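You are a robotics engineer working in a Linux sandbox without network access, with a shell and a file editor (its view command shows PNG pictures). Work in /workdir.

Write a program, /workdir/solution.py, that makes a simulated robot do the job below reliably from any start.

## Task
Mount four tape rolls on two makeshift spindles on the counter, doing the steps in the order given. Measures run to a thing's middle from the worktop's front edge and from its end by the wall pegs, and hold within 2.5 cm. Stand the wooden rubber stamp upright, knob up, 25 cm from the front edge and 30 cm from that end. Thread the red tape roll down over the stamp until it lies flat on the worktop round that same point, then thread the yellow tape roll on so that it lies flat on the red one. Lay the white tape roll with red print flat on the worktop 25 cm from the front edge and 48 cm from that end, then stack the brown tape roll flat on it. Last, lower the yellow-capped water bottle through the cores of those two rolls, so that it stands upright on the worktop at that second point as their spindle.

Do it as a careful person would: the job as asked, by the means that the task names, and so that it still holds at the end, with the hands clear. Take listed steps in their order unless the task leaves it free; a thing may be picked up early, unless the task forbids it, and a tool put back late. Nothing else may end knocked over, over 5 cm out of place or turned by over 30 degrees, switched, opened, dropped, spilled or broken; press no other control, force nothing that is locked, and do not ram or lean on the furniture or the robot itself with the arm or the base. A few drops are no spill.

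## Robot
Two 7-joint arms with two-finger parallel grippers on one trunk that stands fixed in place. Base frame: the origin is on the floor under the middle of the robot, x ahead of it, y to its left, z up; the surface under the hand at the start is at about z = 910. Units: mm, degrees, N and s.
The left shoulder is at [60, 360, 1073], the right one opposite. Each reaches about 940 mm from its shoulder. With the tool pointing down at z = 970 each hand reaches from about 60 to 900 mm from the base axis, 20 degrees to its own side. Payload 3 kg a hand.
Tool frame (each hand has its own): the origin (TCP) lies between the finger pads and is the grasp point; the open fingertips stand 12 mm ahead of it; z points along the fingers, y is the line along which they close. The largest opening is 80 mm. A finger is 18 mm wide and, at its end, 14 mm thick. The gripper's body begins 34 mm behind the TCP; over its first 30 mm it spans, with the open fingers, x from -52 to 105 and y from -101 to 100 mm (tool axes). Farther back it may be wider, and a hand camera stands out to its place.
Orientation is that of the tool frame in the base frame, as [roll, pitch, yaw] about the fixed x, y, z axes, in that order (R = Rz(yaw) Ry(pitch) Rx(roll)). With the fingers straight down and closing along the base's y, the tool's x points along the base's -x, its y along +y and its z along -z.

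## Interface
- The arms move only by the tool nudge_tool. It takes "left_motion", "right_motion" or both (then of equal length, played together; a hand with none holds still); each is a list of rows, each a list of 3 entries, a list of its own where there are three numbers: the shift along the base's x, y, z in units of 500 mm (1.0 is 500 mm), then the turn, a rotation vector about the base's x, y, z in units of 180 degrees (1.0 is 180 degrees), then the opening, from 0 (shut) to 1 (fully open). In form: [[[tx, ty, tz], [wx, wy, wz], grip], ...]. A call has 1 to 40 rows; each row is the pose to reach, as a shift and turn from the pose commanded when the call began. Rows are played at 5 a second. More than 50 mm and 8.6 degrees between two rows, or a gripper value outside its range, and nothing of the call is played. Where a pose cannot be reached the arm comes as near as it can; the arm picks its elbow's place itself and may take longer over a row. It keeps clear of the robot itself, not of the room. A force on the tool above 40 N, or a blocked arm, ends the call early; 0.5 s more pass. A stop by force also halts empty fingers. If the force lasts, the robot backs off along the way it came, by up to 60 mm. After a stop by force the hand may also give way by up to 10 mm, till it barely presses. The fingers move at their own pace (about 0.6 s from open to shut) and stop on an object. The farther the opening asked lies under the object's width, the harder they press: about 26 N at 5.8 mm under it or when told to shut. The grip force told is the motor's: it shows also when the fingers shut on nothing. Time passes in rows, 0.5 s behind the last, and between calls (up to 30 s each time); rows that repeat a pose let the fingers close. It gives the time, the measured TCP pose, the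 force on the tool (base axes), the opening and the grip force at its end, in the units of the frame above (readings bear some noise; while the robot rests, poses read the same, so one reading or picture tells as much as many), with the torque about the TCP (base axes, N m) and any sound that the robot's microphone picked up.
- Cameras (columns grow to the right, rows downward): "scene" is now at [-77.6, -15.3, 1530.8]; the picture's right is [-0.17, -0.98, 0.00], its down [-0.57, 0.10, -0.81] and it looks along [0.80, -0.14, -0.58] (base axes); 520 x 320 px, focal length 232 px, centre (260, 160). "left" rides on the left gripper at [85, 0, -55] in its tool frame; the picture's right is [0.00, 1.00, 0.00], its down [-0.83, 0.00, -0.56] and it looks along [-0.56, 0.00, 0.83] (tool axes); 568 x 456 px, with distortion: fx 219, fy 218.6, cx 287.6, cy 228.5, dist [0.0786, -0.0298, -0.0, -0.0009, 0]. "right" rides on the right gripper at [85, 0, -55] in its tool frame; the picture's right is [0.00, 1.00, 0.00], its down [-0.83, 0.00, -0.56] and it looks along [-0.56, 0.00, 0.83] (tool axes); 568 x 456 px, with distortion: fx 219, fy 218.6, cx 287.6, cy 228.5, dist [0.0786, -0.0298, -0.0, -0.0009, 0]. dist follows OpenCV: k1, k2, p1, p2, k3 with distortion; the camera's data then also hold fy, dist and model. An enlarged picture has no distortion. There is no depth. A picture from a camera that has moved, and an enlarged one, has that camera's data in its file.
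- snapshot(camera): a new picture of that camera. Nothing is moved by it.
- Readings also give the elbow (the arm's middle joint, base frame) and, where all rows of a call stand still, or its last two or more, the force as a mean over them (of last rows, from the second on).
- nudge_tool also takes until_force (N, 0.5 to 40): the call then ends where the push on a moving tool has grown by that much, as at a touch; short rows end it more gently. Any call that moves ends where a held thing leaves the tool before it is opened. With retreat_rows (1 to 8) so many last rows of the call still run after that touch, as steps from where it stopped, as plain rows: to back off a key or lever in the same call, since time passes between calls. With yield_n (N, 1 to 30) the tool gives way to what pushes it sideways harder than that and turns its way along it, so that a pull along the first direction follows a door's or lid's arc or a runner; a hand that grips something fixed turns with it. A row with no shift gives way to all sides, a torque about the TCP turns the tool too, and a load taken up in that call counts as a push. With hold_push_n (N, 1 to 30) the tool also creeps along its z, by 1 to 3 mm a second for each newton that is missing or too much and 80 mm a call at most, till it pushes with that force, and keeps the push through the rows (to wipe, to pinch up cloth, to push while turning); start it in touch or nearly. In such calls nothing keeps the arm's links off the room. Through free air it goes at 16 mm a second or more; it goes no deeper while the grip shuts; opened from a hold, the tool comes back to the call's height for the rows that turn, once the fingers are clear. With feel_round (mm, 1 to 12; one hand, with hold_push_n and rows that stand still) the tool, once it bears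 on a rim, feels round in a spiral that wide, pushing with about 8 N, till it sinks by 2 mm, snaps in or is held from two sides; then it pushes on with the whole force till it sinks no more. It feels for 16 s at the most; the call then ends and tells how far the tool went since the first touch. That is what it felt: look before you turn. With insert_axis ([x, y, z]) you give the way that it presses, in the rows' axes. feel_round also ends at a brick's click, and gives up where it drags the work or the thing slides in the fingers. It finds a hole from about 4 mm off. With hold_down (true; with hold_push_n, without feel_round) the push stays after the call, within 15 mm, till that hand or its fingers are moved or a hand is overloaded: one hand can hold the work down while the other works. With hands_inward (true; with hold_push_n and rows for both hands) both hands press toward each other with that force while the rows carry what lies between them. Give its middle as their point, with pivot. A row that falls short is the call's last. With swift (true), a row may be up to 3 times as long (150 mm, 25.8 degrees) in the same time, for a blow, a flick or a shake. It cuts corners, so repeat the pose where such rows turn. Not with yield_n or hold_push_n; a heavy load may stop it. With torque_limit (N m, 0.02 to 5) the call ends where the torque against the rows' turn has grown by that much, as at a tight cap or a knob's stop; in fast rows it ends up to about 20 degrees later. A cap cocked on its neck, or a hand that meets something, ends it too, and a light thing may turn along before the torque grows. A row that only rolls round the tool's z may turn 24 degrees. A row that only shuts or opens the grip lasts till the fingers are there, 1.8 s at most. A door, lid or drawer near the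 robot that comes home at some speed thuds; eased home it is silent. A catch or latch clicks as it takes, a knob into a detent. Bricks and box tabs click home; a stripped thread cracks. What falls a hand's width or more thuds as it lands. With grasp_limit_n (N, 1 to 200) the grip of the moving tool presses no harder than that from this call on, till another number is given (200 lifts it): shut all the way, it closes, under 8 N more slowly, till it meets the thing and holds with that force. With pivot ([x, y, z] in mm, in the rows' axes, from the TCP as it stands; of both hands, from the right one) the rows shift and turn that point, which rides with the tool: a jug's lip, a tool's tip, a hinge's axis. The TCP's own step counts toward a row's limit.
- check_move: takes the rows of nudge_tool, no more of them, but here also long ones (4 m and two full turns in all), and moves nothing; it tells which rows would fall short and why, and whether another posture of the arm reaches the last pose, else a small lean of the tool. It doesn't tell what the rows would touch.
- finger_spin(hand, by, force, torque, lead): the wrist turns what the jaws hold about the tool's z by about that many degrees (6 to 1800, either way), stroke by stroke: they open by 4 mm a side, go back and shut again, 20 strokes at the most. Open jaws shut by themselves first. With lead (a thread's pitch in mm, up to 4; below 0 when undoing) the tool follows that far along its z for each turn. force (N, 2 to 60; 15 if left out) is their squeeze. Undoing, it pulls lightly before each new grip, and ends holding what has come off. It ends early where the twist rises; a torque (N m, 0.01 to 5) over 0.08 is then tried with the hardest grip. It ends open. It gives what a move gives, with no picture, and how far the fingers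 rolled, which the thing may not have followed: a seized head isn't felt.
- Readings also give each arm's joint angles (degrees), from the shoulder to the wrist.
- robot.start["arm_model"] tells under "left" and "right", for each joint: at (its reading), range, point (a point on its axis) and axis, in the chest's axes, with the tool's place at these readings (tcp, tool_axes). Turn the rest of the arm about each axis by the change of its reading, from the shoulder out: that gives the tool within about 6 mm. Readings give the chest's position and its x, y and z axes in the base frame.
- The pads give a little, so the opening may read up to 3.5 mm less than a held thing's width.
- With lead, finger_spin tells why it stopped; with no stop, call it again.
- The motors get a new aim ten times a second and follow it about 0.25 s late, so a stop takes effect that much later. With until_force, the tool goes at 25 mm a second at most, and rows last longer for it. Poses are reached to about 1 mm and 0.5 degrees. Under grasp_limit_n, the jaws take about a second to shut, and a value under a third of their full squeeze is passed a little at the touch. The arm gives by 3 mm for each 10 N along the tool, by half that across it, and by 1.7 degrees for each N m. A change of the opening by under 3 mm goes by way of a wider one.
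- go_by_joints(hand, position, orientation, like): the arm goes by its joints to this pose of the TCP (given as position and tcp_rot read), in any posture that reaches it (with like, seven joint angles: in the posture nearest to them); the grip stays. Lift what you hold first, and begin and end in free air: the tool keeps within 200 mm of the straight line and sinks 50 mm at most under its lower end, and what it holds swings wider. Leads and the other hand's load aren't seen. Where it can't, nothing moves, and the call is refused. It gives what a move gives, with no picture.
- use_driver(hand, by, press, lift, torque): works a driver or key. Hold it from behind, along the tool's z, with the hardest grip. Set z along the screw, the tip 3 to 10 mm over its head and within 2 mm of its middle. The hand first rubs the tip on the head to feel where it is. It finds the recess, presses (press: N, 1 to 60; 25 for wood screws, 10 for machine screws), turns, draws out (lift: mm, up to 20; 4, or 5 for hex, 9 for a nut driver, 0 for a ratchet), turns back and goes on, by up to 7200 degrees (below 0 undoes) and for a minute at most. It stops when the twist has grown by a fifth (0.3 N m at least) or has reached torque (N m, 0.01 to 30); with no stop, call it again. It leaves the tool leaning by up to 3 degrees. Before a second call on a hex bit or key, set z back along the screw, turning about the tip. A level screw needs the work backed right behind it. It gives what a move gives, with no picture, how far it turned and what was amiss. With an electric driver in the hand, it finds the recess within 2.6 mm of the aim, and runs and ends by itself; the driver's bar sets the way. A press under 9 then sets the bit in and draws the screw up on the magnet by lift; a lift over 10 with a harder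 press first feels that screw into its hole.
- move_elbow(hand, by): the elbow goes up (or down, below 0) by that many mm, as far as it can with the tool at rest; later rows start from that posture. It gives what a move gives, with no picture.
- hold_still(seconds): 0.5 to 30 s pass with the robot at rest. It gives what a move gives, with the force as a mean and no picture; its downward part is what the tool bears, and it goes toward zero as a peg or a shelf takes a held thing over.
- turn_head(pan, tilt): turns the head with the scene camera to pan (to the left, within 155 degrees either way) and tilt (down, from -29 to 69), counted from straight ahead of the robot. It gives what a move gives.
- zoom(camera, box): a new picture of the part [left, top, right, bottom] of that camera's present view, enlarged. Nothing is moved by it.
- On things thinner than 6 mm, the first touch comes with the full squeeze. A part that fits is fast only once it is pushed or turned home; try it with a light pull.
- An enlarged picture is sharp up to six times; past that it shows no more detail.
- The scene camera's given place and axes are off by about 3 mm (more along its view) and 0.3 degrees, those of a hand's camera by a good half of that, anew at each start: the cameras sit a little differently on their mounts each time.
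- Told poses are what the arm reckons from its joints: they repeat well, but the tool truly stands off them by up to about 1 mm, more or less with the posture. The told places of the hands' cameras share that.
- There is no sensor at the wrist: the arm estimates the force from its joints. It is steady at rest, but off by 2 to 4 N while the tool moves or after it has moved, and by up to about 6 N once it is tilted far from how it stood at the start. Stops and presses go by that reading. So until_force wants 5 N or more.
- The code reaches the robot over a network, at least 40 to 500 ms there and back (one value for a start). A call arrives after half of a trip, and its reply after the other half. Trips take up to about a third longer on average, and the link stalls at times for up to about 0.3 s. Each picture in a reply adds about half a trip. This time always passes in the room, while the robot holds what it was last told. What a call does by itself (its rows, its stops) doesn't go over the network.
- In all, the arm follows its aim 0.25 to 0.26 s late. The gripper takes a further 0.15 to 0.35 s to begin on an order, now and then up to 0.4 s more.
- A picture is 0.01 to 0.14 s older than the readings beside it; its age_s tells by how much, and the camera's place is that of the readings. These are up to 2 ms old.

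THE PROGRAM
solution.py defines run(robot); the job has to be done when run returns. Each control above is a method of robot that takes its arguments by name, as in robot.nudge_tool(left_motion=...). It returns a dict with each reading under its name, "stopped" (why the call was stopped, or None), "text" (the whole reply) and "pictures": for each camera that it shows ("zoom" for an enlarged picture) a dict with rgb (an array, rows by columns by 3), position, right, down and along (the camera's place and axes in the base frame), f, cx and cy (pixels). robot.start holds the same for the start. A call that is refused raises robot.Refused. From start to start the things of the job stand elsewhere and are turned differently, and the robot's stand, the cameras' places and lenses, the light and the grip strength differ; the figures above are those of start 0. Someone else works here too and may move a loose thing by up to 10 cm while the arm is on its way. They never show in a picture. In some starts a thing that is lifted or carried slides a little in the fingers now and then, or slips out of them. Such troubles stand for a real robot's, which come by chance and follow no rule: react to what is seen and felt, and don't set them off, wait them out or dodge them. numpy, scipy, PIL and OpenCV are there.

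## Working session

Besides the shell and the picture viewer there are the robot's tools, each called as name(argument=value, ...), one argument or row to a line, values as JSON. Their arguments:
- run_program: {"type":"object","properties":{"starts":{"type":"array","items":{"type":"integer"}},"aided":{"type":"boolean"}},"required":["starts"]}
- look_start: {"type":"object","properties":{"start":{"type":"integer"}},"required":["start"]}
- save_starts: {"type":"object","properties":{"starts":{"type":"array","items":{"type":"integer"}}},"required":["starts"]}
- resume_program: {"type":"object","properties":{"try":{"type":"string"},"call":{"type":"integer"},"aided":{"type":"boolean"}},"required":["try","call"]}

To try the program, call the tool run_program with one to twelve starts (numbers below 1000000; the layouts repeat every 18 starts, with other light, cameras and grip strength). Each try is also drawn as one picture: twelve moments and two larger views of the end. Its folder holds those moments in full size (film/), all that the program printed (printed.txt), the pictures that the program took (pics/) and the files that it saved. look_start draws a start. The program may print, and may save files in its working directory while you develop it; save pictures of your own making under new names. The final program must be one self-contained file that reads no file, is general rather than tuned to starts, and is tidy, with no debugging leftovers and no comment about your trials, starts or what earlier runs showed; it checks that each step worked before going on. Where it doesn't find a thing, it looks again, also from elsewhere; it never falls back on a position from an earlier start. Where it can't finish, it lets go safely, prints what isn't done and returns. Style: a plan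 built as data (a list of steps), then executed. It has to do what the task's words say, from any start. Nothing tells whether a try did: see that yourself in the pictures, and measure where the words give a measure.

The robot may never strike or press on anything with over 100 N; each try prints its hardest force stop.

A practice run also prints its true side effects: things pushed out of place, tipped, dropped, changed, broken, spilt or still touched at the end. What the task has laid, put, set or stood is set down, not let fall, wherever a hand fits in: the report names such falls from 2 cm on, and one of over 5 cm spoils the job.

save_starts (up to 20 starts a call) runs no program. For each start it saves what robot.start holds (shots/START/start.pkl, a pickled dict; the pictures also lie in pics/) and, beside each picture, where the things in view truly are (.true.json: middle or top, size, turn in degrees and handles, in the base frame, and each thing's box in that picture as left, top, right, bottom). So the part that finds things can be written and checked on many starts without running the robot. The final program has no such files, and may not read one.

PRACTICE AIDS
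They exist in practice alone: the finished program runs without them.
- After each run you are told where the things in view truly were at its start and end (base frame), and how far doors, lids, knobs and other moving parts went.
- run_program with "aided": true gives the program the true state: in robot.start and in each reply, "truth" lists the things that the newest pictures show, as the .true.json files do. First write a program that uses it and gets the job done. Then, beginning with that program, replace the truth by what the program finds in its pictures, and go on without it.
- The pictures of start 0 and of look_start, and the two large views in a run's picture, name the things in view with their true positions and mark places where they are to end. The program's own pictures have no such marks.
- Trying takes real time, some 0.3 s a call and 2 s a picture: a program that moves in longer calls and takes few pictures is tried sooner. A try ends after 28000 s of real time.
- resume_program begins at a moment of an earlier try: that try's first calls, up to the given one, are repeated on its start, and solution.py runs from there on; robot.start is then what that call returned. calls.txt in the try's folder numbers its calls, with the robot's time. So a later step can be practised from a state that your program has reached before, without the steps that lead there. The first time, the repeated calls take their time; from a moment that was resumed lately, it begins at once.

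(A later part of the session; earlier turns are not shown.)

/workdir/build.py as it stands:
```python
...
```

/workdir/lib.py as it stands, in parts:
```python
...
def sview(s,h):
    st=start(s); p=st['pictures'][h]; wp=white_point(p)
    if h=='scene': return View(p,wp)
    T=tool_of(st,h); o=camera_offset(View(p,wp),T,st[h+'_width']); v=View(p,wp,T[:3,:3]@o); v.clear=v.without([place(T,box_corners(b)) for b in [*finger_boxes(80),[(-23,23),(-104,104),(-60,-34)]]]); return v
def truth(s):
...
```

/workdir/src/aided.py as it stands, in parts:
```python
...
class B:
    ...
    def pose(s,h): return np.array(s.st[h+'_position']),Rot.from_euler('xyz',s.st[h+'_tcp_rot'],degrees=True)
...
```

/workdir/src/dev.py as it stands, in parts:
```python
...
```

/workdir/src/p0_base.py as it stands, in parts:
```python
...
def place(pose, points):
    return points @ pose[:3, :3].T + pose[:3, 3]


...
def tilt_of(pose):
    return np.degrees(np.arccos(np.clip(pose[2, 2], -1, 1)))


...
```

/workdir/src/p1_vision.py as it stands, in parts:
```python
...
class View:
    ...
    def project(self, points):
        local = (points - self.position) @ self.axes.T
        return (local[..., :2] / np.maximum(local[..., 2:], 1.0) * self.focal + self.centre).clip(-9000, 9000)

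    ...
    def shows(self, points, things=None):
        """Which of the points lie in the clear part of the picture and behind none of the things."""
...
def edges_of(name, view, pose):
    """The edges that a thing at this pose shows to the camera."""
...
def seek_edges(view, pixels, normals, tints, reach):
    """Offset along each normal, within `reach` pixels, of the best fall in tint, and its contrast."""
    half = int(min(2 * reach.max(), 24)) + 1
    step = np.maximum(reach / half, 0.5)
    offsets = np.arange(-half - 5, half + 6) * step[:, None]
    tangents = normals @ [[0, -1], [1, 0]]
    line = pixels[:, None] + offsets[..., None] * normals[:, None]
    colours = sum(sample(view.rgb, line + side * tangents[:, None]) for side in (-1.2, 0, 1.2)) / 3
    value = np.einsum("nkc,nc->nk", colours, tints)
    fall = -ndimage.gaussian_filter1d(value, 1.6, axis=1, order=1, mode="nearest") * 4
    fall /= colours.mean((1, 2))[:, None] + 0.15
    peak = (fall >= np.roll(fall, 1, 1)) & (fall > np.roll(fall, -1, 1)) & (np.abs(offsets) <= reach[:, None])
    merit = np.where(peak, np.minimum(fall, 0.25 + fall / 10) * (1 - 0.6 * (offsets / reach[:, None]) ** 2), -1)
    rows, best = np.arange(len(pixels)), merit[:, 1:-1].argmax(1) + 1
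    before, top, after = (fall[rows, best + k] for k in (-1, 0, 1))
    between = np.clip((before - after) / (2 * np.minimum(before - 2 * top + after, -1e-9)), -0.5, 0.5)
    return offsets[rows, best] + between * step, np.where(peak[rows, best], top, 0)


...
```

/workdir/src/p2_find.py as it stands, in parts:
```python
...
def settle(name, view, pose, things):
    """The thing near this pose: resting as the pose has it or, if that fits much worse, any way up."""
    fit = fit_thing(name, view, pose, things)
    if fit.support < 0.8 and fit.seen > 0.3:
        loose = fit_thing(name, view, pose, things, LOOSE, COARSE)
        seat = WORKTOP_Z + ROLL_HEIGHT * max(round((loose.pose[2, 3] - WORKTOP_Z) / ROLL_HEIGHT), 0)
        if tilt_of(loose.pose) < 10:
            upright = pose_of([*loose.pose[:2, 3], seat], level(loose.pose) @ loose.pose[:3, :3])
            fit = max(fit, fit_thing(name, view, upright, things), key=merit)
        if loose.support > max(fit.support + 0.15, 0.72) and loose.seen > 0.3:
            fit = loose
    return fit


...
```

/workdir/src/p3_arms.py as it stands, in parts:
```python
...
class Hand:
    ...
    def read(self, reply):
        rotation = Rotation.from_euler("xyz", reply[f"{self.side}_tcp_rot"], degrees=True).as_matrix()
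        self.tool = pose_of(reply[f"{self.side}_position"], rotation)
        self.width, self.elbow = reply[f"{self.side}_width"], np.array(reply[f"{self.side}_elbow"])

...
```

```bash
            if load.name == "stamp":  # too light to be felt as it lands
                self.feel_load(hand)
                hand.move(shifted(self.aim(hand, tool, goal), -1.5 * UP), step=3, guard=6)
                return True
            if "stamp" in self.scene.overlapping(load.name, goal) and goal[2, 3] < WORKTOP_Z + 25:
                tool = shifted(tool, 3 * unit((tool[:3, 3] - goal[:3, 3]) * [1, 1, 0]))  # spares the knob
                hand.move(shifted(tool, UP * 10))
            hand.move(shifted(tool, -8 * UP), step=3, guard=6)
        self.feel_load(hand)
        if (hand.tool @ load.seat)[2, 3] < goal[2, 3] + 5:
            return True
        hand.move(above, step=10)
        self.feel_load(hand)
        return False

    def let_go(self, hand):
        load, hand.load = hand.load, None
        pose = hand.tool @ load.seat
        hand.set_opening(load.grip.release)
        hand.move(backed(hand.tool, HOVER), step=15)
        seat = WORKTOP_Z + ROLL_HEIGHT * round((pose[2, 3] - WORKTOP_Z) / ROLL_HEIGHT)
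        self.scene.known[load.name] = Sighting(pose_of([*pose[:2, 3], seat], level(pose) @ pose[:3, :3]))
        view = self.look(hand)
        if not self.scene.track(load.name, view, hand.side):
            raise Trouble(f"the {load.name} is not where it was set down")
        if self.scene.watch(view, hand.side, [name for name in self.scene.known if name != load.name]):
            self.survey()

    def put_aside(self, hand):
        """Set the load down on a clear part of the worktop."""
        load = hand.load
        spots = self.scene.free_spots(load.name, load.origin)
        usable = (spot for spot in spots
                  if self.choose_placing(load.name, hand.side, load.seat, load.grip.release, spot)[0] < 40)
        for spot in islice(usable, 3):
            self.bring_over(hand, spot)
            if self.lower(hand, spot):
                return self.let_go(hand)
        raise Trouble(f"there is no place to put the {load.name}")

    def clear_away(self, name):
        def choose():
            spots = self.scene.free_spots(name, self.scene.known[name].pose)
            return self.choose_grip(name, spots[0] if spots else None)

        choice = self.hover(name, choose)
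        self.pick_up(name, choice)
        self.put_aside(choice.hand)

    def in_the_way(self, step):
        """The uppermost thing that has to be moved before the step can be done, if there is one."""
        scene = self.scene
        earlier = [each.thing for each in PLAN[:PLAN.index(step)]]
        pose = scene.known[step.thing].pose
        names = [name for name in scene.overlapping(step.thing, scene.goal(step)) if name not in earlier]
        names += [name for name in scene.overlapping(step.thing, pose) if name not in earlier
                  and apart(scene.poses[name], pose) < 45 and scene.poses[name][2, 3] > pose[2, 3] - 10 and name != "stamp"]
        return max(names, key=lambda name: middle_of(name, scene.poses[name])[2], default=None)

    def carry_out(self, step):
        scene, name = self.scene, step.thing
        if name not in scene.known:
            raise Trouble(f"the {name} is not to be seen")
        blocker = self.in_the_way(step)
        if blocker:
            return self.clear_away(blocker)
        hand = self.choose_grip(name, scene.goal(step)).hand
        if step.centre_on and (scene.known[step.centre_on].side != hand.side or scene.known[step.centre_on].error > 2):
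            self.inspect(step.centre_on, hand)
        choice = self.hover(name, lambda: self.choose_grip(name, scene.goal(step)))
        if self.next_step() is not step or self.in_the_way(step):
            return None
        hand = choice.hand
        self.pick_up(name, choice)
        for _ in range(3):
            view = self.bring_over(hand, scene.goal(step))
            others = [other for other in scene.known if other != name]
            watcher = self.other(hand)
            gone = scene.watch(view, hand.side, others) + scene.watch(self.look(watcher), watcher.side, others)
            if step.centre_on in gone or self.next_step(name) is not step or self.in_the_way(step):
                raise Trouble(f"things have moved while the {name} was on its way")
            if self.lower(hand, scene.goal(step)):
                return self.let_go(hand)
        raise Trouble(f"the {name} does not go down into its place")

    def next_step(self, in_hand=None):
        return next((step for step in PLAN if step.thing == in_hand or not self.scene.is_done(step)), None)

    def free_hands(self):
        """After trouble: put down what is held, and draw the hands back from the things."""
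        for hand in self.hands.values():
            if hand.load:
                try:
                    self.put_aside(hand)
                except Trouble as trouble:
                    print(f"Trouble: {trouble}.")
            if hand.load:
                hand.move(shifted(hand.tool, -UP * ((hand.tool @ hand.load.seat)[2, 3] - WORKTOP_Z + 2)), 8, 6)
                opening, hand.load = hand.load.grip.release, None
                hand.set_opening(opening)
            if hand.tool[2, 3] < WORKTOP_Z + 230:
                hand.opening = max(hand.opening, min(hand.width + 8, FULLY_OPEN))
                hand.move(backed(hand.tool, 60), step=15)


def execute(worker):
    """Do the first step of the plan that is not done, till a last look round finds them all done."""
    attempts, surveyed, upset = Counter(), False, False
    while max(attempts.values(), default=0) < 7:
        step = worker.next_step()
        attempts[step] += 1
        try:
            if upset:
                worker.free_hands()
            if upset or worker.scene.corner is None or step is None:
                worker.survey()
                upset = False
                if worker.next_step() is None:
                    return
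            else:
                worker.carry_out(step)
        except Trouble as trouble:
            print(f"Trouble: {trouble}.")
            upset = True
    worker.free_hands()


def run(robot):
    worker = Worker(robot)
    try:
        execute(worker)
        for hand in worker.hands.values():
            worker.park(hand)
    except Trouble as trouble:
        print(f"Trouble: {trouble}.")
    undone = [step.words for step in PLAN if not worker.scene.is_done(step)]
    print("Not done: " + "; ".join(undone) + "." if undone else "All steps are done.")
E
python3 - <<'E'
s=open('/workdir/src/p0_base.py').read()
s=s.replace("from dataclasses import dataclass\nfrom itertools import product","from collections import Counter\nfrom dataclasses import dataclass\nfrom itertools import islice, product").replace("from scipy.spatial.transform","from scipy.spatial import cKDTree\nfrom scipy.spatial.transform")
open('/workdir/src/p0_base.py','w').write(s)
s=open('/workdir/lib.py').read()
s=s.replace("v.without(hand_parts(T,st[h+'_width']))","v.without([place(T,box_corners(b)) for b in [*finger_boxes(80),[(-23,23),(-104,104),(-60,-34)]]])")
open('/workdir/lib.py','w').write(s)
E
cat > src/dev.py <<'E'


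# ======================= DEV PATCH (not in the final program) =======================
import time as _time, pickle as _pickle, builtins as _b, traceback as _tb
np.set_printoptions(precision=1, suppress=True, linewidth=200)
_LOG = open('log.txt', 'w'); _S = dict(n=0, t=0, truth=[], views=[])
def _log(*a): _LOG.write('%3d %6.1f ' % (_S['n'], _S['t']) + ' '.join(str(x) for x in a) + '\n'); _LOG.flush()
def print(*a): _log('PRINT', *a); _b.print(*a)
def _p(T): return '%s t%.1f' % (T[:3, 3], tilt_of(T))
def _true(name, pose):
    key = {'roll': 'tape roll', 'stamp': 'rubber stamp', 'bottle': 'water bottle'}[SHAPES[name].kind]
    m = place(pose, UP * {'roll': 25, 'stamp': 39, 'bottle': 106}[SHAPES[name].kind])
    c = [t for t in _S['truth'] if t['name'] == key]
    if not c: return ''
    t = min(c, key=lambda t: np.linalg.norm(m - t['centre']))
    return 'ERR %s truetilt %s' % (m - t['centre'], t['tilt'])
class _R:
    def __init__(s, r): s._r = r; s.start = r.start; s.Refused = r.Refused
    def __getattr__(s, k):
        def f(**a):
            _S['n'] += 1
            r = getattr(s._r, k)(**a)
            _S['t'] = r.get('time', _S['t']); _S['truth'] = r.get('truth', _S['truth'])
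            if k == 'nudge_tool':
                h = 'left' if 'left_motion' in a else 'right'
                ex = [l for l in r['text'].split('\n') if not l.startswith(('time', 'left', 'right', 'chest', 'head', 'stopped'))]
                T = pose_of(r[h + '_position'], Rotation.from_euler('xyz', r[h + '_tcp_rot'], degrees=True).as_matrix())
                _log('   mv', h[0], len(a[h + '_motion']), T[:3, 3], 'yaw %.0f lean %.0f q7 %.0f/%.0f rch %.0f' % (yaw_of(h, T), 180 - tilt_of(T), r[h + '_joint angles'][6], last_joint(h, T), spare_reach(h, T)), 'w', r[h + '_width'], 'gf', r[h + '_gripper_force'], 'F', r[h + '_wrist_force'], 'g%s' % a.get('until_force', ''), ('STOP ' + str(r['stopped'])[:90]) if r['stopped'] else '', ' | '.join(ex)[:200])
            return r
        return f
def _wrap(cls, name, before=None, after=None):
    old = getattr(cls, name)
    def new(self, *a, **k):
        if before: before(self, *a, **k)
        t = _time.process_time(); r = old(self, *a, **k)
        if after: after(self, r, _time.process_time() - t, *a, **k)
        return r
    setattr(cls, name, new)
def _look(self, v, dt, other):
    _log('   look', self.side)
    _S['views'].append(dict(n=_S['n'], side=self.side, white=self.white, shift=self.tool[:3, :3] @ self.camera_offset, tool=self.tool, width=self.width, clear=np.packbits(v.clear > 0), poses=_S['w'].scene.poses, truth=_S['truth']))
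_wrap(Hand, 'look', after=_look)
def _acc(self, r, dt, name, fit, side):
    took = self.known[name].pose is fit.pose
    if took or fit.grain < 1.2: _log('      saw' if took else '      (saw)', name, _p(fit.pose), 'sup %.2f seen %.2f gr %.1f' % (fit.support, fit.seen, fit.grain), _true(name, fit.pose))
_wrap(Scene, 'accept', after=_acc)
_wrap(Scene, 'track', after=lambda s, r, dt, n, v, side: r is False and n in s.known and _log('      MISSED', n, settle(n, v, s.known[n].pose, s.poses).support))
_wrap(Scene, 'find', after=lambda s, r, dt, n, v: _log('      find', n, r, 'cpu %.1f' % dt))
_wrap(Worker, 'survey', before=lambda s: _log('SURVEY'), after=lambda s, r, dt: _log('  corner', _p(s.scene.corner), 'yaw %.1f' % np.degrees(s.scene.corner[1, 0]), 'clutter', len(s.scene.clutter), 'cpu %.1f' % dt) or _S.setdefault('clutter', s.scene.clutter))
_wrap(Worker, 'carry_out', before=lambda s, st: _log('STEP', st.thing))
_wrap(Worker, 'choose_grip', after=lambda s, c, dt, *a: _log('  grip', a[0], c.hand.side, c.grip.at, c.grip.lean, 'cost %.1f cpu %.1f' % (c.cost, dt)))
_wrap(Room, 'route', after=lambda s, r, dt, h, g: (len(r) > 1 or dt > 1) and _log('  route', len(r), 'cpu %.1f' % dt))
_wrap(Worker, 'feel_load', after=lambda s, v, dt, h: _log('      held', h.load.name, 'tcp in thing', inverse(h.load.seat)[:3, 3], _p(h.tool @ h.load.seat), 'sup %.2f' % fit_thing(h.load.name, v, h.tool @ h.load.seat, {}, LOOSE).support, _true(h.load.name, h.tool @ h.load.seat)))
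for _n in ('inspect', 'clear_away', 'put_aside', 'free_hands', 'lower', 'let_go', 'pick_up'):
    _wrap(Worker, _n, before=lambda s, *a, _n=_n: _log(' ' + _n, *[x for x in a if isinstance(x, str)]))
_wrap(Worker, '__init__', before=lambda s, r: _S.update(w=s))
_run = run
def run(robot):
    try: _run(_R(robot))
    except Exception:
        _log('CRASH', _tb.format_exc()); raise
    finally:
        sc = _S['w'].scene
        _log('END', {n: _p(p) for n, p in sc.poses.items()}, 'cpu %.0f' % _time.process_time())
        _pickle.dump(dict(views=_S['views'], clutter=_S.get('clutter'), corner=sc.corner), open('views.pkl', 'wb'))
E
cat > build.py <<'E'
import glob,sys
s=''.join(open(f).read() for f in sorted(glob.glob('/workdir/src/p[0-9]_*.py')))
for a in sys.argv[1:]: s+=open(f'/workdir/src/{a}.py').read()
open('/workdir/solution.py','w').write(s); compile(s,'solution.py','exec'); print(s.count('\n'),'lines')
E
python3 build.py dev && python3 t_find.py > o.txt; grep -c miss o.txt; grep -v corner o.txt | tail -32
```

```text
1389 lines
3
FALSE 0 right bottle [ 841.29 -150.31  903.23] [ 830. -156.  910.] 0.87 0.79
near false 5 left white e 221 sup 0.77 seen 0.15
FALSE 5 left bottle [ 841.04 -215.09  909.9 ] [ 834. -209.  910.] 0.70 0.81
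FALSE 6 left white [ 664.43 -293.93  869.51] [ 624. -237.  910.] 0.89 0.62
FALSE 8 left brown [ 810.26 -349.58  909.87] [ 804. -344.  910.] 0.75 1.00
miss 12 left stamp e 351 sup 0.41 | true sup 0.72 seen 1.00 grain 1.6
FALSE 14 right bottle [ 887.5  -229.95  903.99] [ 871. -231.  910.] 0.92 0.77
FALSE 15 right bottle [ 857.48 -167.94  904.28] [ 836. -161.  910.] 0.74 1.00
FALSE 16 right bottle [ 867.82 -108.8   908.23] [ 858. -113.  910.] 0.88 0.71
FALSE 19 left brown [ 858.76 -388.45  909.93] [ 851. -380.  910.] 0.80 1.00
FALSE 19 left white [ 685.27 -397.7   880.48] [ 657. -350.  910.] 0.87 0.58
FALSE 20 right bottle [ 866.66 -152.57  906.73] [ 853. -158.  910.] 0.92 0.88
FALSE 21 left bottle [ 867.   -275.25  909.78] [ 861. -268.  910.] 0.87 0.83
FALSE 22 left brown [ 834.8  -368.3   909.97] [ 827. -359.  910.] 0.73 0.77
FALSE 22 left bottle [ 872.86 -241.97  909.8 ] [ 863. -233.  910.] 0.76 0.78
miss 23 left bottle e 2 sup 0.56 | true sup 0.56 seen 1.00 grain 1.6
near false 24 left white e 301 sup 0.51 seen 0.59
FALSE 27 right bottle [ 841.8  -153.91  906.37] [ 830. -158.  910.] 0.89 1.00
near false 28 left white e 220 sup 0.61 seen 0.20
near false 30 left white e 211 sup 0.64 seen 0.14
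miss 30 left stamp e 3 sup 0.48 | true sup 0.74 seen 1.00 grain 1.5
near false 31 left white e 232 sup 0.61 seen 0.20
FALSE 31 right bottle [ 943.84 -117.51  906.02] [ 927. -120.  910.] 0.88 0.77
FALSE 32 right bottle [ 883.69 -229.05  903.68] [ 871. -231.  910.] 0.90 0.78
FALSE 37 right yellow [847.44 168.75 909.93] [843. 161. 910.] 0.86 0.45
red 55 [0.41 0.57 1.34 4.33 5.28] [0.71 0.79 0.96 1.   1.  ] [0.29 0.38 1.   1.   1.  ]
yellow 71 [0.32 0.76 2.32 5.7  7.92] [0.69 0.76 0.85 0.99 1.  ] [0.32 0.48 1.   1.   1.  ]
brown 66 [0.19 0.61 2.62 6.46 7.96] [0.7  0.73 0.85 0.96 1.  ] [0.26 0.36 1.   1.   1.  ]
white 51 [0.61 0.75 1.3  3.4  5.03] [0.66 0.73 0.98 1.   1.  ] [0.56 0.69 1.   1.   1.  ]
stamp 72 [0.38 0.49 1.29 2.79 3.3 ] [0.74 0.76 0.92 1.   1.  ] [0.42 0.84 1.   1.   1.  ]
bottle 18 [0.94 2.7  5.03 5.9  6.1 ] [0.61 0.61 0.75 0.84 0.88] [0.57 0.58 0.86 1.   1.  ]
73.87811231613159
```

```bash
cd /workdir && cat > t_res2.py <<'E'
from lib import *
R=[]; ims=[]
for s in range(38):
    v=sview(s,'right'); T=truth(s)['bottle']; n='bottle'
    e=edges_of(n,v,T); P=place(T,e[:,:3]); ok=v.shows(P); e=e[ok]; P=P[ok]
    px=v.project(P); nm=e[:,3:5]
    sc=np.linalg.norm(np.stack([((v.project(P+a*.1)-px)*nm).sum(1)*10 for a in np.eye(3)],1),axis=1)
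    o,c=seek_edges(v,px,nm,e[:,5:],np.maximum(6*sc,2))
    R+=[(*p,a/s,b) for p,a,b,s in zip(e[:,:3],o,c,sc)]
R=np.array(R)
for z in np.unique((R[:,2]/3).round()):
    m=((R[:,2]/3).round()==z)
    if m.sum()>20: print('z %.1f n %d miss'%(R[m,2].mean(),m.sum()),np.percentile(R[m,3],[25,50,75]),'contrast',np.percentile(R[m,4],[25,50,75]))
E
python3 t_res2.py
python3 - <<'E'
s=open('/workdir/src/p2_find.py').read()
s=s.replace("        if loose.support > max(fit.support + 0.15, 0.72) and loose.seen > 0.3:\n","        plain = loose.grain < 1.2 or tilt_of(loose.pose) > 10 or loose.pose[2, 3] > seat + 12\n        if plain and loose.support > max(fit.support + 0.15, 0.72) and loose.seen > 0.3:\n")
open('/workdir/src/p2_find.py','w').write(s)
E
python3 build.py dev
```

```text
z 62.5 n 1155 miss [-5.19 -3.77 -2.22] contrast [0.   0.35 0.48]
z 108.0 n 1128 miss [1.36 2.26 2.9 ] contrast [0.14 0.2  0.25]
z 198.5 n 332 miss [-0.44  0.05  0.4 ] contrast [0.28 0.32 0.35]
z 200.9 n 48 miss [-1.07 -0.8  -0.28] contrast [0.28 0.3  0.32]
z 203.9 n 34 miss [-1.16 -0.9  -0.25] contrast [0.33 0.35 0.36]
z 207.0 n 49 miss [-1.13 -0.93 -0.35] contrast [0.34 0.36 0.37]
z 210.3 n 27 miss [-1.13 -0.92 -0.23] contrast [0.35 0.37 0.38]
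z 212.8 n 27 miss [-1.15 -0.96 -0.32] contrast [0.35 0.37 0.38]
z 215.9 n 259 miss [-0.9  -0.31  0.03] contrast [0.33 0.35 0.38]
1390 lines
```

run_program(
  starts=[0],
  aided=true,
)

```text
start 0: the program ran to its end; ended at 266 s after 178 calls; force stops 0; side effects: none; picture: runs/011_start0/film.png
truly, at the start (base frame, mm): rubber stamp middle [742.0, 121.0, 949.0], turned -180.0 degrees; service counter worktop top [788.0, -750.0, 910.0], turned -90.0 degrees; tape roll middle [601.0, 244.0, 935.0], turned -55.0 degrees; tape roll middle [770.0, 249.0, 935.0], turned -61.0 degrees; tape roll middle [570.0, -218.0, 935.0], turned 180.0 degrees; tape roll middle [770.0, -278.0, 935.0], turned 51.0 degrees; water bottle middle [830.0, -156.0, 1016.0], turned -180.0 degrees; lid middle [830.0, -156.0, 1120.0], turned -180.0 degrees; kitchen scale tare button middle [842.0, 19.0, 929.0], slid to -0.0 (shut 0.0, open 2.0); top left service counter drawer middle [725.0, 21.0, 778.0], slid to 0.0 (shut 0.0, open 475.0)
truly, at the end (base frame, mm): service counter worktop top [788.0, -750.0, 910.0], turned -90.0 degrees; tape roll middle [729.0, 53.0, 935.0], turned -73.0 degrees; tape roll middle [728.0, 53.0, 985.0], turned -73.0 degrees; tape roll middle [727.0, -131.0, 935.0], turned -175.0 degrees; tape roll middle [726.0, -131.0, 985.0], turned 28.0 degrees; water bottle middle [730.0, -129.0, 1016.0], turned -172.0 degrees; lid middle [730.0, -129.0, 1120.0], turned -172.0 degrees; microfibre cloth middle [629.0, -702.0, 913.0], its own corners [[501.0, -561.0, 913.0], [488.0, -820.0, 913.0], [750.0, -837.0, 913.0], [763.0, -577.0, 913.0]], 100% lying open
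truly, parts that move: kitchen scale tare button slides from 0 (shut) to 2 (open) mm: -0 at the start, -0 to -0 on the way, -0 at the end; top left service counter drawer slides from 0 (shut) to 475 (open) mm: 0 at the start, 0 to 0 on the way, 0 at the end; second socket switch turns from -7 (shut) to 7 (open) degrees: 7 at the start, 7 to 7 on the way, 7 at the end; second left service counter drawer slides from 0 (shut) to 475 (open) mm: 0 at the start, 0 to 0 on the way, 0 at the end; socket switch turns from -7 (shut) to 7 (open) degrees: -7 at the start, -7 to -7 on the way, -7 at the end
All steps are done.
```

```bash
cd /workdir
cut -c1-190 runs/011_start0/log.txt | head -150
```

```text
  0    0.0 SURVEY
  1    1.8    mv l 5 [ 609.9  189.8 1190.5] yaw -0 lean 20 q7 16/19 rch 57 w 80.0 gf 0.0 F [-0.7, 1.9, 0.5] g  
  2    1.8    look left
  3    4.4    mv r 8 [ 500.1 -420.5 1200.5] yaw 35 lean 0 q7 -40/-43 rch 224 w 80.0 gf 0.0 F [-0.3, 1.1, -0.1] g  
  4    7.6    mv l 12 [ 500.   370.2 1199.3] yaw -35 lean 0 q7 -34/-36 rch 228 w 80.0 gf 0.1 F [0.2, 1.8, 0.1] g  
  5    7.6    look left
  6   10.6    mv r 10 [ 539.7 -169.4 1229.7] yaw 0 lean 5 q7 21/21 rch 169 w 80.0 gf 0.0 F [-0.6, 0.1, 0.7] g  
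  7   10.6    look right
  8   13.5    mv r 9 [ 640.3 -380.7 1189.6] yaw -0 lean 5 q7 -2/-2 rch 105 w 80.0 gf 0.1 F [-0.5, 1.1, 0.7] g  
  9   13.5    look right
 10   16.3    mv r 9 [ 500.4 -419.7 1200.5] yaw 35 lean 0 q7 -41/-43 rch 225 w 80.0 gf 0.0 F [-0.1, 0.4, -0.4] g  
 11   16.3    look right
 11   16.3       saw red [600.9 244.6 909.8] t0.0 sup 0.98 seen 1.00 gr 1.4 ERR [-0.1  0.6 -0.2] truetilt 0
 11   16.3       find red True cpu 0.2
 11   16.3       saw yellow [769.1 249.2 909.8] t0.0 sup 0.94 seen 1.00 gr 1.6 ERR [-0.9  0.2 -0.2] truetilt 0
 11   16.3       find yellow True cpu 0.3
 11   16.3       saw brown [ 770.2 -277.3  909.7] t0.0 sup 0.92 seen 1.00 gr 1.6 ERR [ 0.2  0.7 -0.3] truetilt 0
 11   16.3       find brown True cpu 0.3
 11   16.3       saw white [ 568.6 -217.7  909.7] t0.0 sup 1.00 seen 1.00 gr 1.5 ERR [-1.4  0.3 -0.3] truetilt 0
 11   16.3       find white True cpu 0.8
 11   16.3       saw stamp [740.4 122.3 909.9] t0.0 sup 1.00 seen 1.00 gr 1.8 ERR [-1.6  1.3 -0.1] truetilt 0
 11   16.3       find stamp True cpu 0.7
 11   16.3       saw bottle [ 832.  -154.5  909.9] t0.0 sup 0.75 seen 1.00 gr 1.9 ERR [ 2.   1.5 -0.1] truetilt 0
 11   16.3       find bottle True cpu 0.1
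 11   16.3   corner [476.9 348.6 910. ] t0.0 yaw 0.0 clutter 6959 cpu 3.2
 11   16.3 STEP stamp
 11   16.3   grip stamp left (0, 0, 50) 10 cost 24.3 cpu 0.4
 11   16.3   grip stamp left (0, 0, 50) 10 cost 24.3 cpu 0.4
 12   23.9    mv l 14 [ 729.7  128.2 1029. ] yaw -30 lean 10 q7 -11/-11 rch 109 w 60.2 gf 0.1 F [0.1, 1.9, -0.4] g  
 13   23.9    look left
 13   23.9       saw stamp [740.9 120.6 910.1] t0.0 sup 0.77 seen 1.00 gr 0.7 ERR [-1.1 -0.4  0.1] truetilt 0
 13   23.9       saw yellow [770.  248.8 909.8] t0.0 sup 0.94 seen 0.69 gr 0.6 ERR [-0.  -0.2 -0.2] truetilt 0
 13   23.9       MISSED brown 0.5728643216080402
 13   23.9       find brown False cpu 0.5
 13   23.9  pick_up stamp
 14   26.0    mv l 2 [ 732.5  125.2 1014.1] yaw -30 lean 10 q7 -12/-11 rch 109 w 60.2 gf 0.0 F [-0.4, 2.3, -0.1] g  
 15   29.1    mv l 7 [741.5 120.7 959.8] yaw -30 lean 10 q7 -11/-11 rch 107 w 60.2 gf 0.1 F [-0.4, 2.0, 0.3] g8  
 16   31.0    mv l 3 [741.6 120.8 960. ] yaw -30 lean 10 q7 -11/-11 rch 107 w 28.5 gf 10.1 F [-0.6, 1.5, -0.2] g  
 17   32.5    mv l 4 [741.4 120.8 992.4] yaw -30 lean 10 q7 -11/-11 rch 102 w 28.2 gf 10.2 F [0.0, 0.9, -0.8] g  
 18   32.5    look left
 18   32.5       held stamp tcp in thing [ 3.3  1.4 54.6] [745.2 115.3 938.1] t8.6 sup 0.66 ERR [-1.8 -2.7 -4.3] truetilt 0
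 19   34.6    mv l 5 [730.3  49.4 996.4] yaw -39 lean 1 q7 -13/-14 rch 54 w 28.2 gf 10.7 F [-0.5, 2.8, 0.1] g  
 20   34.6    look left
 20   34.6       held stamp tcp in thing [ 3.9  1.8 55.9] [727.8  47.9 940.4] t1.7 sup 0.66 ERR [-3.3 -2.9 -5.6] truetilt 9
 21   34.6    look right
 21   34.6       saw brown [ 771.2 -275.9  909.6] t0.0 sup 0.80 seen 1.00 gr 2.1 ERR [ 1.2  2.1 -0.4] truetilt 0
 21   34.6       saw white [ 568.9 -217.8  909.5] t0.0 sup 0.82 seen 1.00 gr 1.8 ERR [-1.   0.2 -0.5] truetilt 0
 21   34.6       MISSED bottle 0.0
 21   34.6       find bottle False cpu 0.0
 21   34.6  lower
 22   36.5    mv l 2 [730.6  49.5 997.8] yaw -39 lean 1 q7 -13/-14 rch 46 w 28.2 gf 9.9 F [-1.1, 1.1, -0.9] g  
 23   38.2    mv l 4 [731.1  49.8 975.7] yaw -39 lean 0 q7 -13/-14 rch 52 w 28.2 gf 9.8 F [-0.1, 0.3, 0.2] g7  
 24   38.2    look left
 24   38.2       held stamp tcp in thing [ 3.5  1.7 55.5] [727.   48.7 920.3] t0.4 sup 0.62 ERR [-2.7 -2.4 -5.7] truetilt 10
 25   40.3    mv l 5 [731.   49.9 964.7] yaw -39 lean 0 q7 -13/-14 rch 55 w 28.2 gf 10.3 F [0.2, 1.6, 0.2] g6  
 25   40.3  let_go
 26   42.0    mv l 3 [731.   50.  964.6] yaw -40 lean 0 q7 -13/-15 rch 55 w 60.2 gf 0.0 F [0.3, 1.8, 0.6] g  
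 27   43.9    mv l 6 [ 730.8   50.1 1034.4] yaw -40 lean 0 q7 -13/-15 rch 42 w 60.2 gf 0.1 F [0.0, 1.8, -1.2] g  
 28   43.9    look left
 28   43.9       saw stamp [732.1  51.4 910.1] t0.0 sup 0.76 seen 1.00 gr 0.8 ERR [-0.9 -0.7  0.1] truetilt 0
 28   43.9       saw brown [ 769.2 -279.7  909.5] t0.0 sup 0.84 seen 0.43 gr 1.1 ERR [-0.8 -1.7 -0.5] truetilt 0
 28   43.9 STEP red
 28   43.9   grip red left (0, -43.7, 48) 0 cost 18.5 cpu 0.2
 28   43.9   grip red left (0, -43.7, 48) 0 cost 18.5 cpu 0.2
 29   47.2    mv l 9 [ 581.6  205.2 1028.2] yaw -26 lean 0 q7 -10/-10 rch 230 w 34.2 gf 0.0 F [0.3, 1.1, -1.0] g  
 30   47.2    look left
 30   47.2       saw red [600.5 244.  909.7] t0.0 sup 0.98 seen 1.00 gr 0.7 ERR [-0.5  0.  -0.3] truetilt 0
 30   47.2       (saw) yellow [771.6 248.3 909.7] t0.0 sup 0.99 seen 0.50 gr 0.9 ERR [ 1.6 -0.7 -0.3] truetilt 0
 30   47.2       (saw) stamp [730.7  51.8 910.1] t0.0 sup 0.90 seen 0.33 gr 1.1 ERR [-2.3 -0.2  0.1] truetilt 0
 30   47.2  pick_up red
 31   48.7    mv l 2 [ 580.2  204.7 1012.4] yaw -26 lean 0 q7 -10/-10 rch 233 w 34.2 gf 0.0 F [0.7, 2.1, 1.2] g  
 32   51.8    mv l 7 [581.4 205.5 957.7] yaw -26 lean 0 q7 -10/-10 rch 248 w 34.2 gf 0.1 F [-1.0, 1.1, 1.8] g8  
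 33   53.5    mv l 3 [581.5 205.4 957.5] yaw -27 lean 0 q7 -10/-10 rch 248 w 13.4 gf 26.2 F [-0.5, 0.7, 1.5] g  
 34   55.0    mv l 4 [581.6 205.3 990.2] yaw -27 lean 0 q7 -10/-10 rch 240 w 13.4 gf 26.2 F [-0.8, 2.2, -1.7] g  
 35   55.0    look left
 35   55.0       held red tcp in thing [-15.8 -40.2  47.3] [601.  244.3 943.2] t0.5 sup 0.91 ERR [-0.2 -0.8  0.2] truetilt 0
 35   55.0   route 2 cpu 0.1
 36   57.7    mv l 8 [ 660.9   83.9 1048.4] yaw -37 lean 0 q7 -10/-12 rch 111 w 13.4 gf 25.7 F [-0.2, 2.8, -2.2] g  
 37   59.4    mv l 5 [ 703.    19.1 1048.6] yaw -42 lean 0 q7 -12/-14 rch 46 w 13.4 gf 26.3 F [-0.2, 2.4, -0.4] g  
 38   59.4    look left
 38   59.4       held red tcp in thing [-15.3 -39.8  47. ] [ 730.9   51.2 1001.5] t0.3 sup 0.98 ERR [-1.  -0.8  0.5] truetilt 1
 38   59.4       saw brown [ 768.9 -278.3  909.9] t0.0 sup 0.81 seen 0.73 gr 1.2 ERR [-1.1 -0.3 -0.1] truetilt 0
 39   59.4    look right
 39   59.4       saw white [ 569.  -217.6  909.4] t0.0 sup 0.81 seen 1.00 gr 1.8 ERR [-1.   0.4 -0.6] truetilt 0
 39   59.4       MISSED bottle 0.0
 39   59.4       find bottle False cpu 0.0
 39   59.4  lower
 40   61.5    mv l 2 [ 704.2   19.5 1048.4] yaw -42 lean 0 q7 -12/-14 rch 47 w 13.4 gf 25.7 F [-0.9, 0.9, -0.7] g  
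 41   65.7    mv l 10 [704.1  19.1 967.6] yaw -42 lean 0 q7 -11/-14 rch 63 w 13.4 gf 26.1 F [-0.5, 1.5, 0.1] g7  
 42   66.8    mv l 2 [701.8  17.1 967. ] yaw -42 lean 0 q7 -12/-14 rch 64 w 13.4 gf 26.1 F [-0.2, 1.7, -1.9] g  
 43   68.8    mv l 8 [702.   16.9 957.6] yaw -42 lean 0 q7 -12/-14 rch 66 w 13.4 gf 26.3 F [0.6, 2.3, 0.7] g6 STOP stopped in row 7 (left hand): the force on the tool changed by as much as w
 44   68.8    look left
 44   68.8       held red tcp in thing [-16.2 -40.2  47.6] [730.9  49.3 910.1] t0.3 sup 0.84 ERR [-0.2 -0.6  0.1] truetilt 0
 44   68.8  let_go
 45   70.8    mv l 3 [701.9  16.9 957.6] yaw -42 lean 0 q7 -12/-14 rch 66 w 19.5 gf 0.1 F [0.3, 2.6, 1.0] g  
 46   72.7    mv l 6 [ 702.1   17.1 1027.5] yaw -42 lean 0 q7 -12/-14 rch 53 w 19.5 gf 0.0 F [-0.7, 1.8, -0.4] g  
 47   72.7    look left
 47   72.7       saw red [731.8  50.4 910.1] t0.0 sup 0.98 seen 0.99 gr 0.7 ERR [-0.3 -0.6  0.1] truetilt 0
 47   72.7       saw brown [ 769.6 -280.2  909.7] t0.0 sup 0.78 seen 0.51 gr 1.0 ERR [-0.4 -2.2 -0.3] truetilt 0
 47   72.7       saw stamp [733.3  56.2 910.1] t0.0 sup 0.97 seen 0.70 gr 0.6 ERR [-0.7  0.2  0.1] truetilt 0
 47   72.7 STEP stamp
 47   72.7  clear_away red
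 47   72.7   grip red left (0, -43.7, 48) 0 cost 24.6 cpu 0.3
 48   74.6    mv l 2 [ 702.2   17.  1027.5] yaw -41 lean 0 q7 -12/-13 rch 53 w 33.6 gf 0.0 F [-0.6, 1.9, -1.0] g  
 49   74.6    look left
 49   74.6       saw red [731.7  50.3 910.1] t0.1 sup 0.98 seen 0.96 gr 0.7 ERR [-0.3 -0.7  0.1] truetilt 0
 49   74.6       saw brown [ 769.6 -279.6  909.6] t0.0 sup 0.84 seen 0.44 gr 1.1 ERR [-0.4 -1.7 -0.4] truetilt 0
 49   74.6       saw stamp [733.3  56.2 910.1] t0.0 sup 0.97 seen 0.70 gr 0.6 ERR [-0.7  0.2  0.1] truetilt 0
 49   74.6  pick_up red
 50   76.1    mv l 2 [ 703.2   17.7 1013.6] yaw -41 lean 0 q7 -12/-13 rch 55 w 33.6 gf 0.1 F [-0.3, 1.7, 0.1] g  
 51   79.2    mv l 7 [703.2  17.2 958. ] yaw -41 lean 0 q7 -11/-13 rch 65 w 33.3 gf 0.1 F [-0.6, 1.3, 1.8] g8  
 52   80.9    mv l 3 [703.1  17.2 957.6] yaw -41 lean 0 q7 -11/-13 rch 66 w 13.4 gf 25.8 F [-0.1, 2.4, 0.1] g  
 53   85.4    mv l 9 [ 703.    17.4 1049.2] yaw -41 lean 0 q7 -12/-13 rch 48 w 13.4 gf 26.0 F [-0.5, 1.6, -1.8] g20  
 54   85.4    look left
 54   85.4       held red tcp in thing [-15.1 -40.5  47.5] [ 731.4   50.4 1002. ] t0.6 sup 0.99 ERR [-0.8 -0.6  0. ] truetilt 0
 54   85.4  put_aside
 54   85.4   route 2 cpu 0.1
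 55   87.4    mv l 4 [ 648.3   25.8 1079.4] yaw -45 lean 0 q7 -14/-15 rch 87 w 13.4 gf 26.2 F [0.4, 0.9, -1.2] g  
 56   89.5    mv l 7 [549.5  41.1 989.4] yaw -51 lean 1 q7 -17/-18 rch 200 w 13.4 gf 25.8 F [-0.3, 1.0, -1.6] g  
 57   89.5    look left
 57   89.5       held red tcp in thing [-19.  -38.4  47.5] [582.   68.4 941.5] t0.5 sup 0.95 ERR [-0.8 -0.5  0.5] truetilt 1
 57   89.5  lower
 58   91.0    mv l 2 [549.2  40.8 989.6] yaw -51 lean 0 q7 -17/-18 rch 201 w 13.4 gf 26.4 F [0.0, 1.1, -1.6] g  
 59   92.7    mv l 4 [548.4  41.2 967.1] yaw -51 lean 0 q7 -16/-18 rch 207 w 13.4 gf 25.8 F [-0.3, 1.1, 0.3] g7  
 60   94.6    mv l 7 [548.9  40.8 957.4] yaw -51 lean 0 q7 -16/-18 rch 209 w 13.4 gf 25.7 F [0.4, 1.1, 0.0] g6 STOP stopped in row 6 (left hand): the force on the tool changed by as much as 
 61   94.6    look left
 61   94.6       held red tcp in thing [-19.3 -38.9  47.3] [582.6  68.4 910.3] t0.3 sup 0.94 ERR [-0.6 -0.6  0.3] truetilt 0
 61   94.6  let_go
 62   96.5    mv l 3 [548.9  40.8 957.4] yaw -51 lean 0 q7 -16/-18 rch 209 w 19.5 gf 0.1 F [0.2, 1.0, -0.1] g  
 63   98.4    mv l 6 [ 549.3   41.6 1027.5] yaw -51 lean 0 q7 -17/-18 rch 192 w 19.5 gf 0.0 F [0.4, 2.2, 0.3] g  
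 64   98.4    look left
 64   98.4       saw red [581.9  68.4 909.9] t0.0 sup 0.99 seen 1.00 gr 0.7 ERR [-1.1 -0.6 -0.1] truetilt 0
 64   98.4       saw white [ 568.4 -217.7  910. ] t0.0 sup 0.66 seen 0.56 gr 1.0 ERR [-1.6  0.3 -0. ] truetilt 0
 64   98.4       saw stamp [730.2  53.7 910.1] t0.0 sup 1.00 seen 1.00 gr 0.9 ERR [-0.8 -1.3  0.1] truetilt 0
 64   98.4 STEP red
 64   98.4   grip red left (0, -43.7, 48) 0 cost 19.9 cpu 0.3
 64   98.4   grip red left (0, -43.7, 48) 0 cost 19.9 cpu 0.3
 65  100.4    mv l 2 [ 548.6   39.4 1028.4] yaw -49 lean 0 q7 -15/-16 rch 191 w 33.6 gf 0.0 F [0.0, 2.6, -0.5] g  
 66  100.4    look left
 66  100.4       saw red [581.8  68.8 909.7] t0.0 sup 0.99 seen 1.00 gr 0.7 ERR [-1.2 -0.2 -0.3] truetilt 0
 66  100.4       saw white [ 568.3 -216.6  909.9] t0.0 sup 0.62 seen 0.47 gr 1.1 ERR [-1.7  1.4 -0.1] truetilt 0
 66  100.4       saw stamp [729.6  54.2 910.1] t0.0 sup 1.00 seen 1.00 gr 0.9 ERR [-1.4 -0.8  0.1] truetilt 0
 66  100.4  pick_up red
 67  101.9    mv l 2 [ 548.7   40.5 1012. ] yaw -49 lean 0 q7 -14/-16 rch 196 w 33.6 gf 0.0 F [-0.2, 1.5, 0.7] g  
 68  105.0    mv l 7 [549.1  39.9 957.5] yaw -49 lean 0 q7 -13/-16 rch 208 w 33.6 gf 0.0 F [-0.7, 1.4, 0.2] g8  
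 69  106.7    mv l 3 [549.1  39.8 957.7] yaw -49 lean 0 q7 -13/-16 rch 207 w 13.4 gf 25.6 F [-1.1, 1.7, 1.7] g  
 70  108.2    mv l 4 [548.7  39.9 990.1] yaw -49 lean 0 q7 -14/-16 rch 201 w 13.4 gf 25.9 F [1.0, 0.9, -2.8] g  
 71  108.2    look left
 71  108.2       held red tcp in thing [  4.9 -42.7  47.7] [580.6  68.8 942.4] t0.2 sup 0.93 ERR [-0.5 -0.1  0.4] truetilt 0
 71  108.2   route 2 cpu 0.1
```

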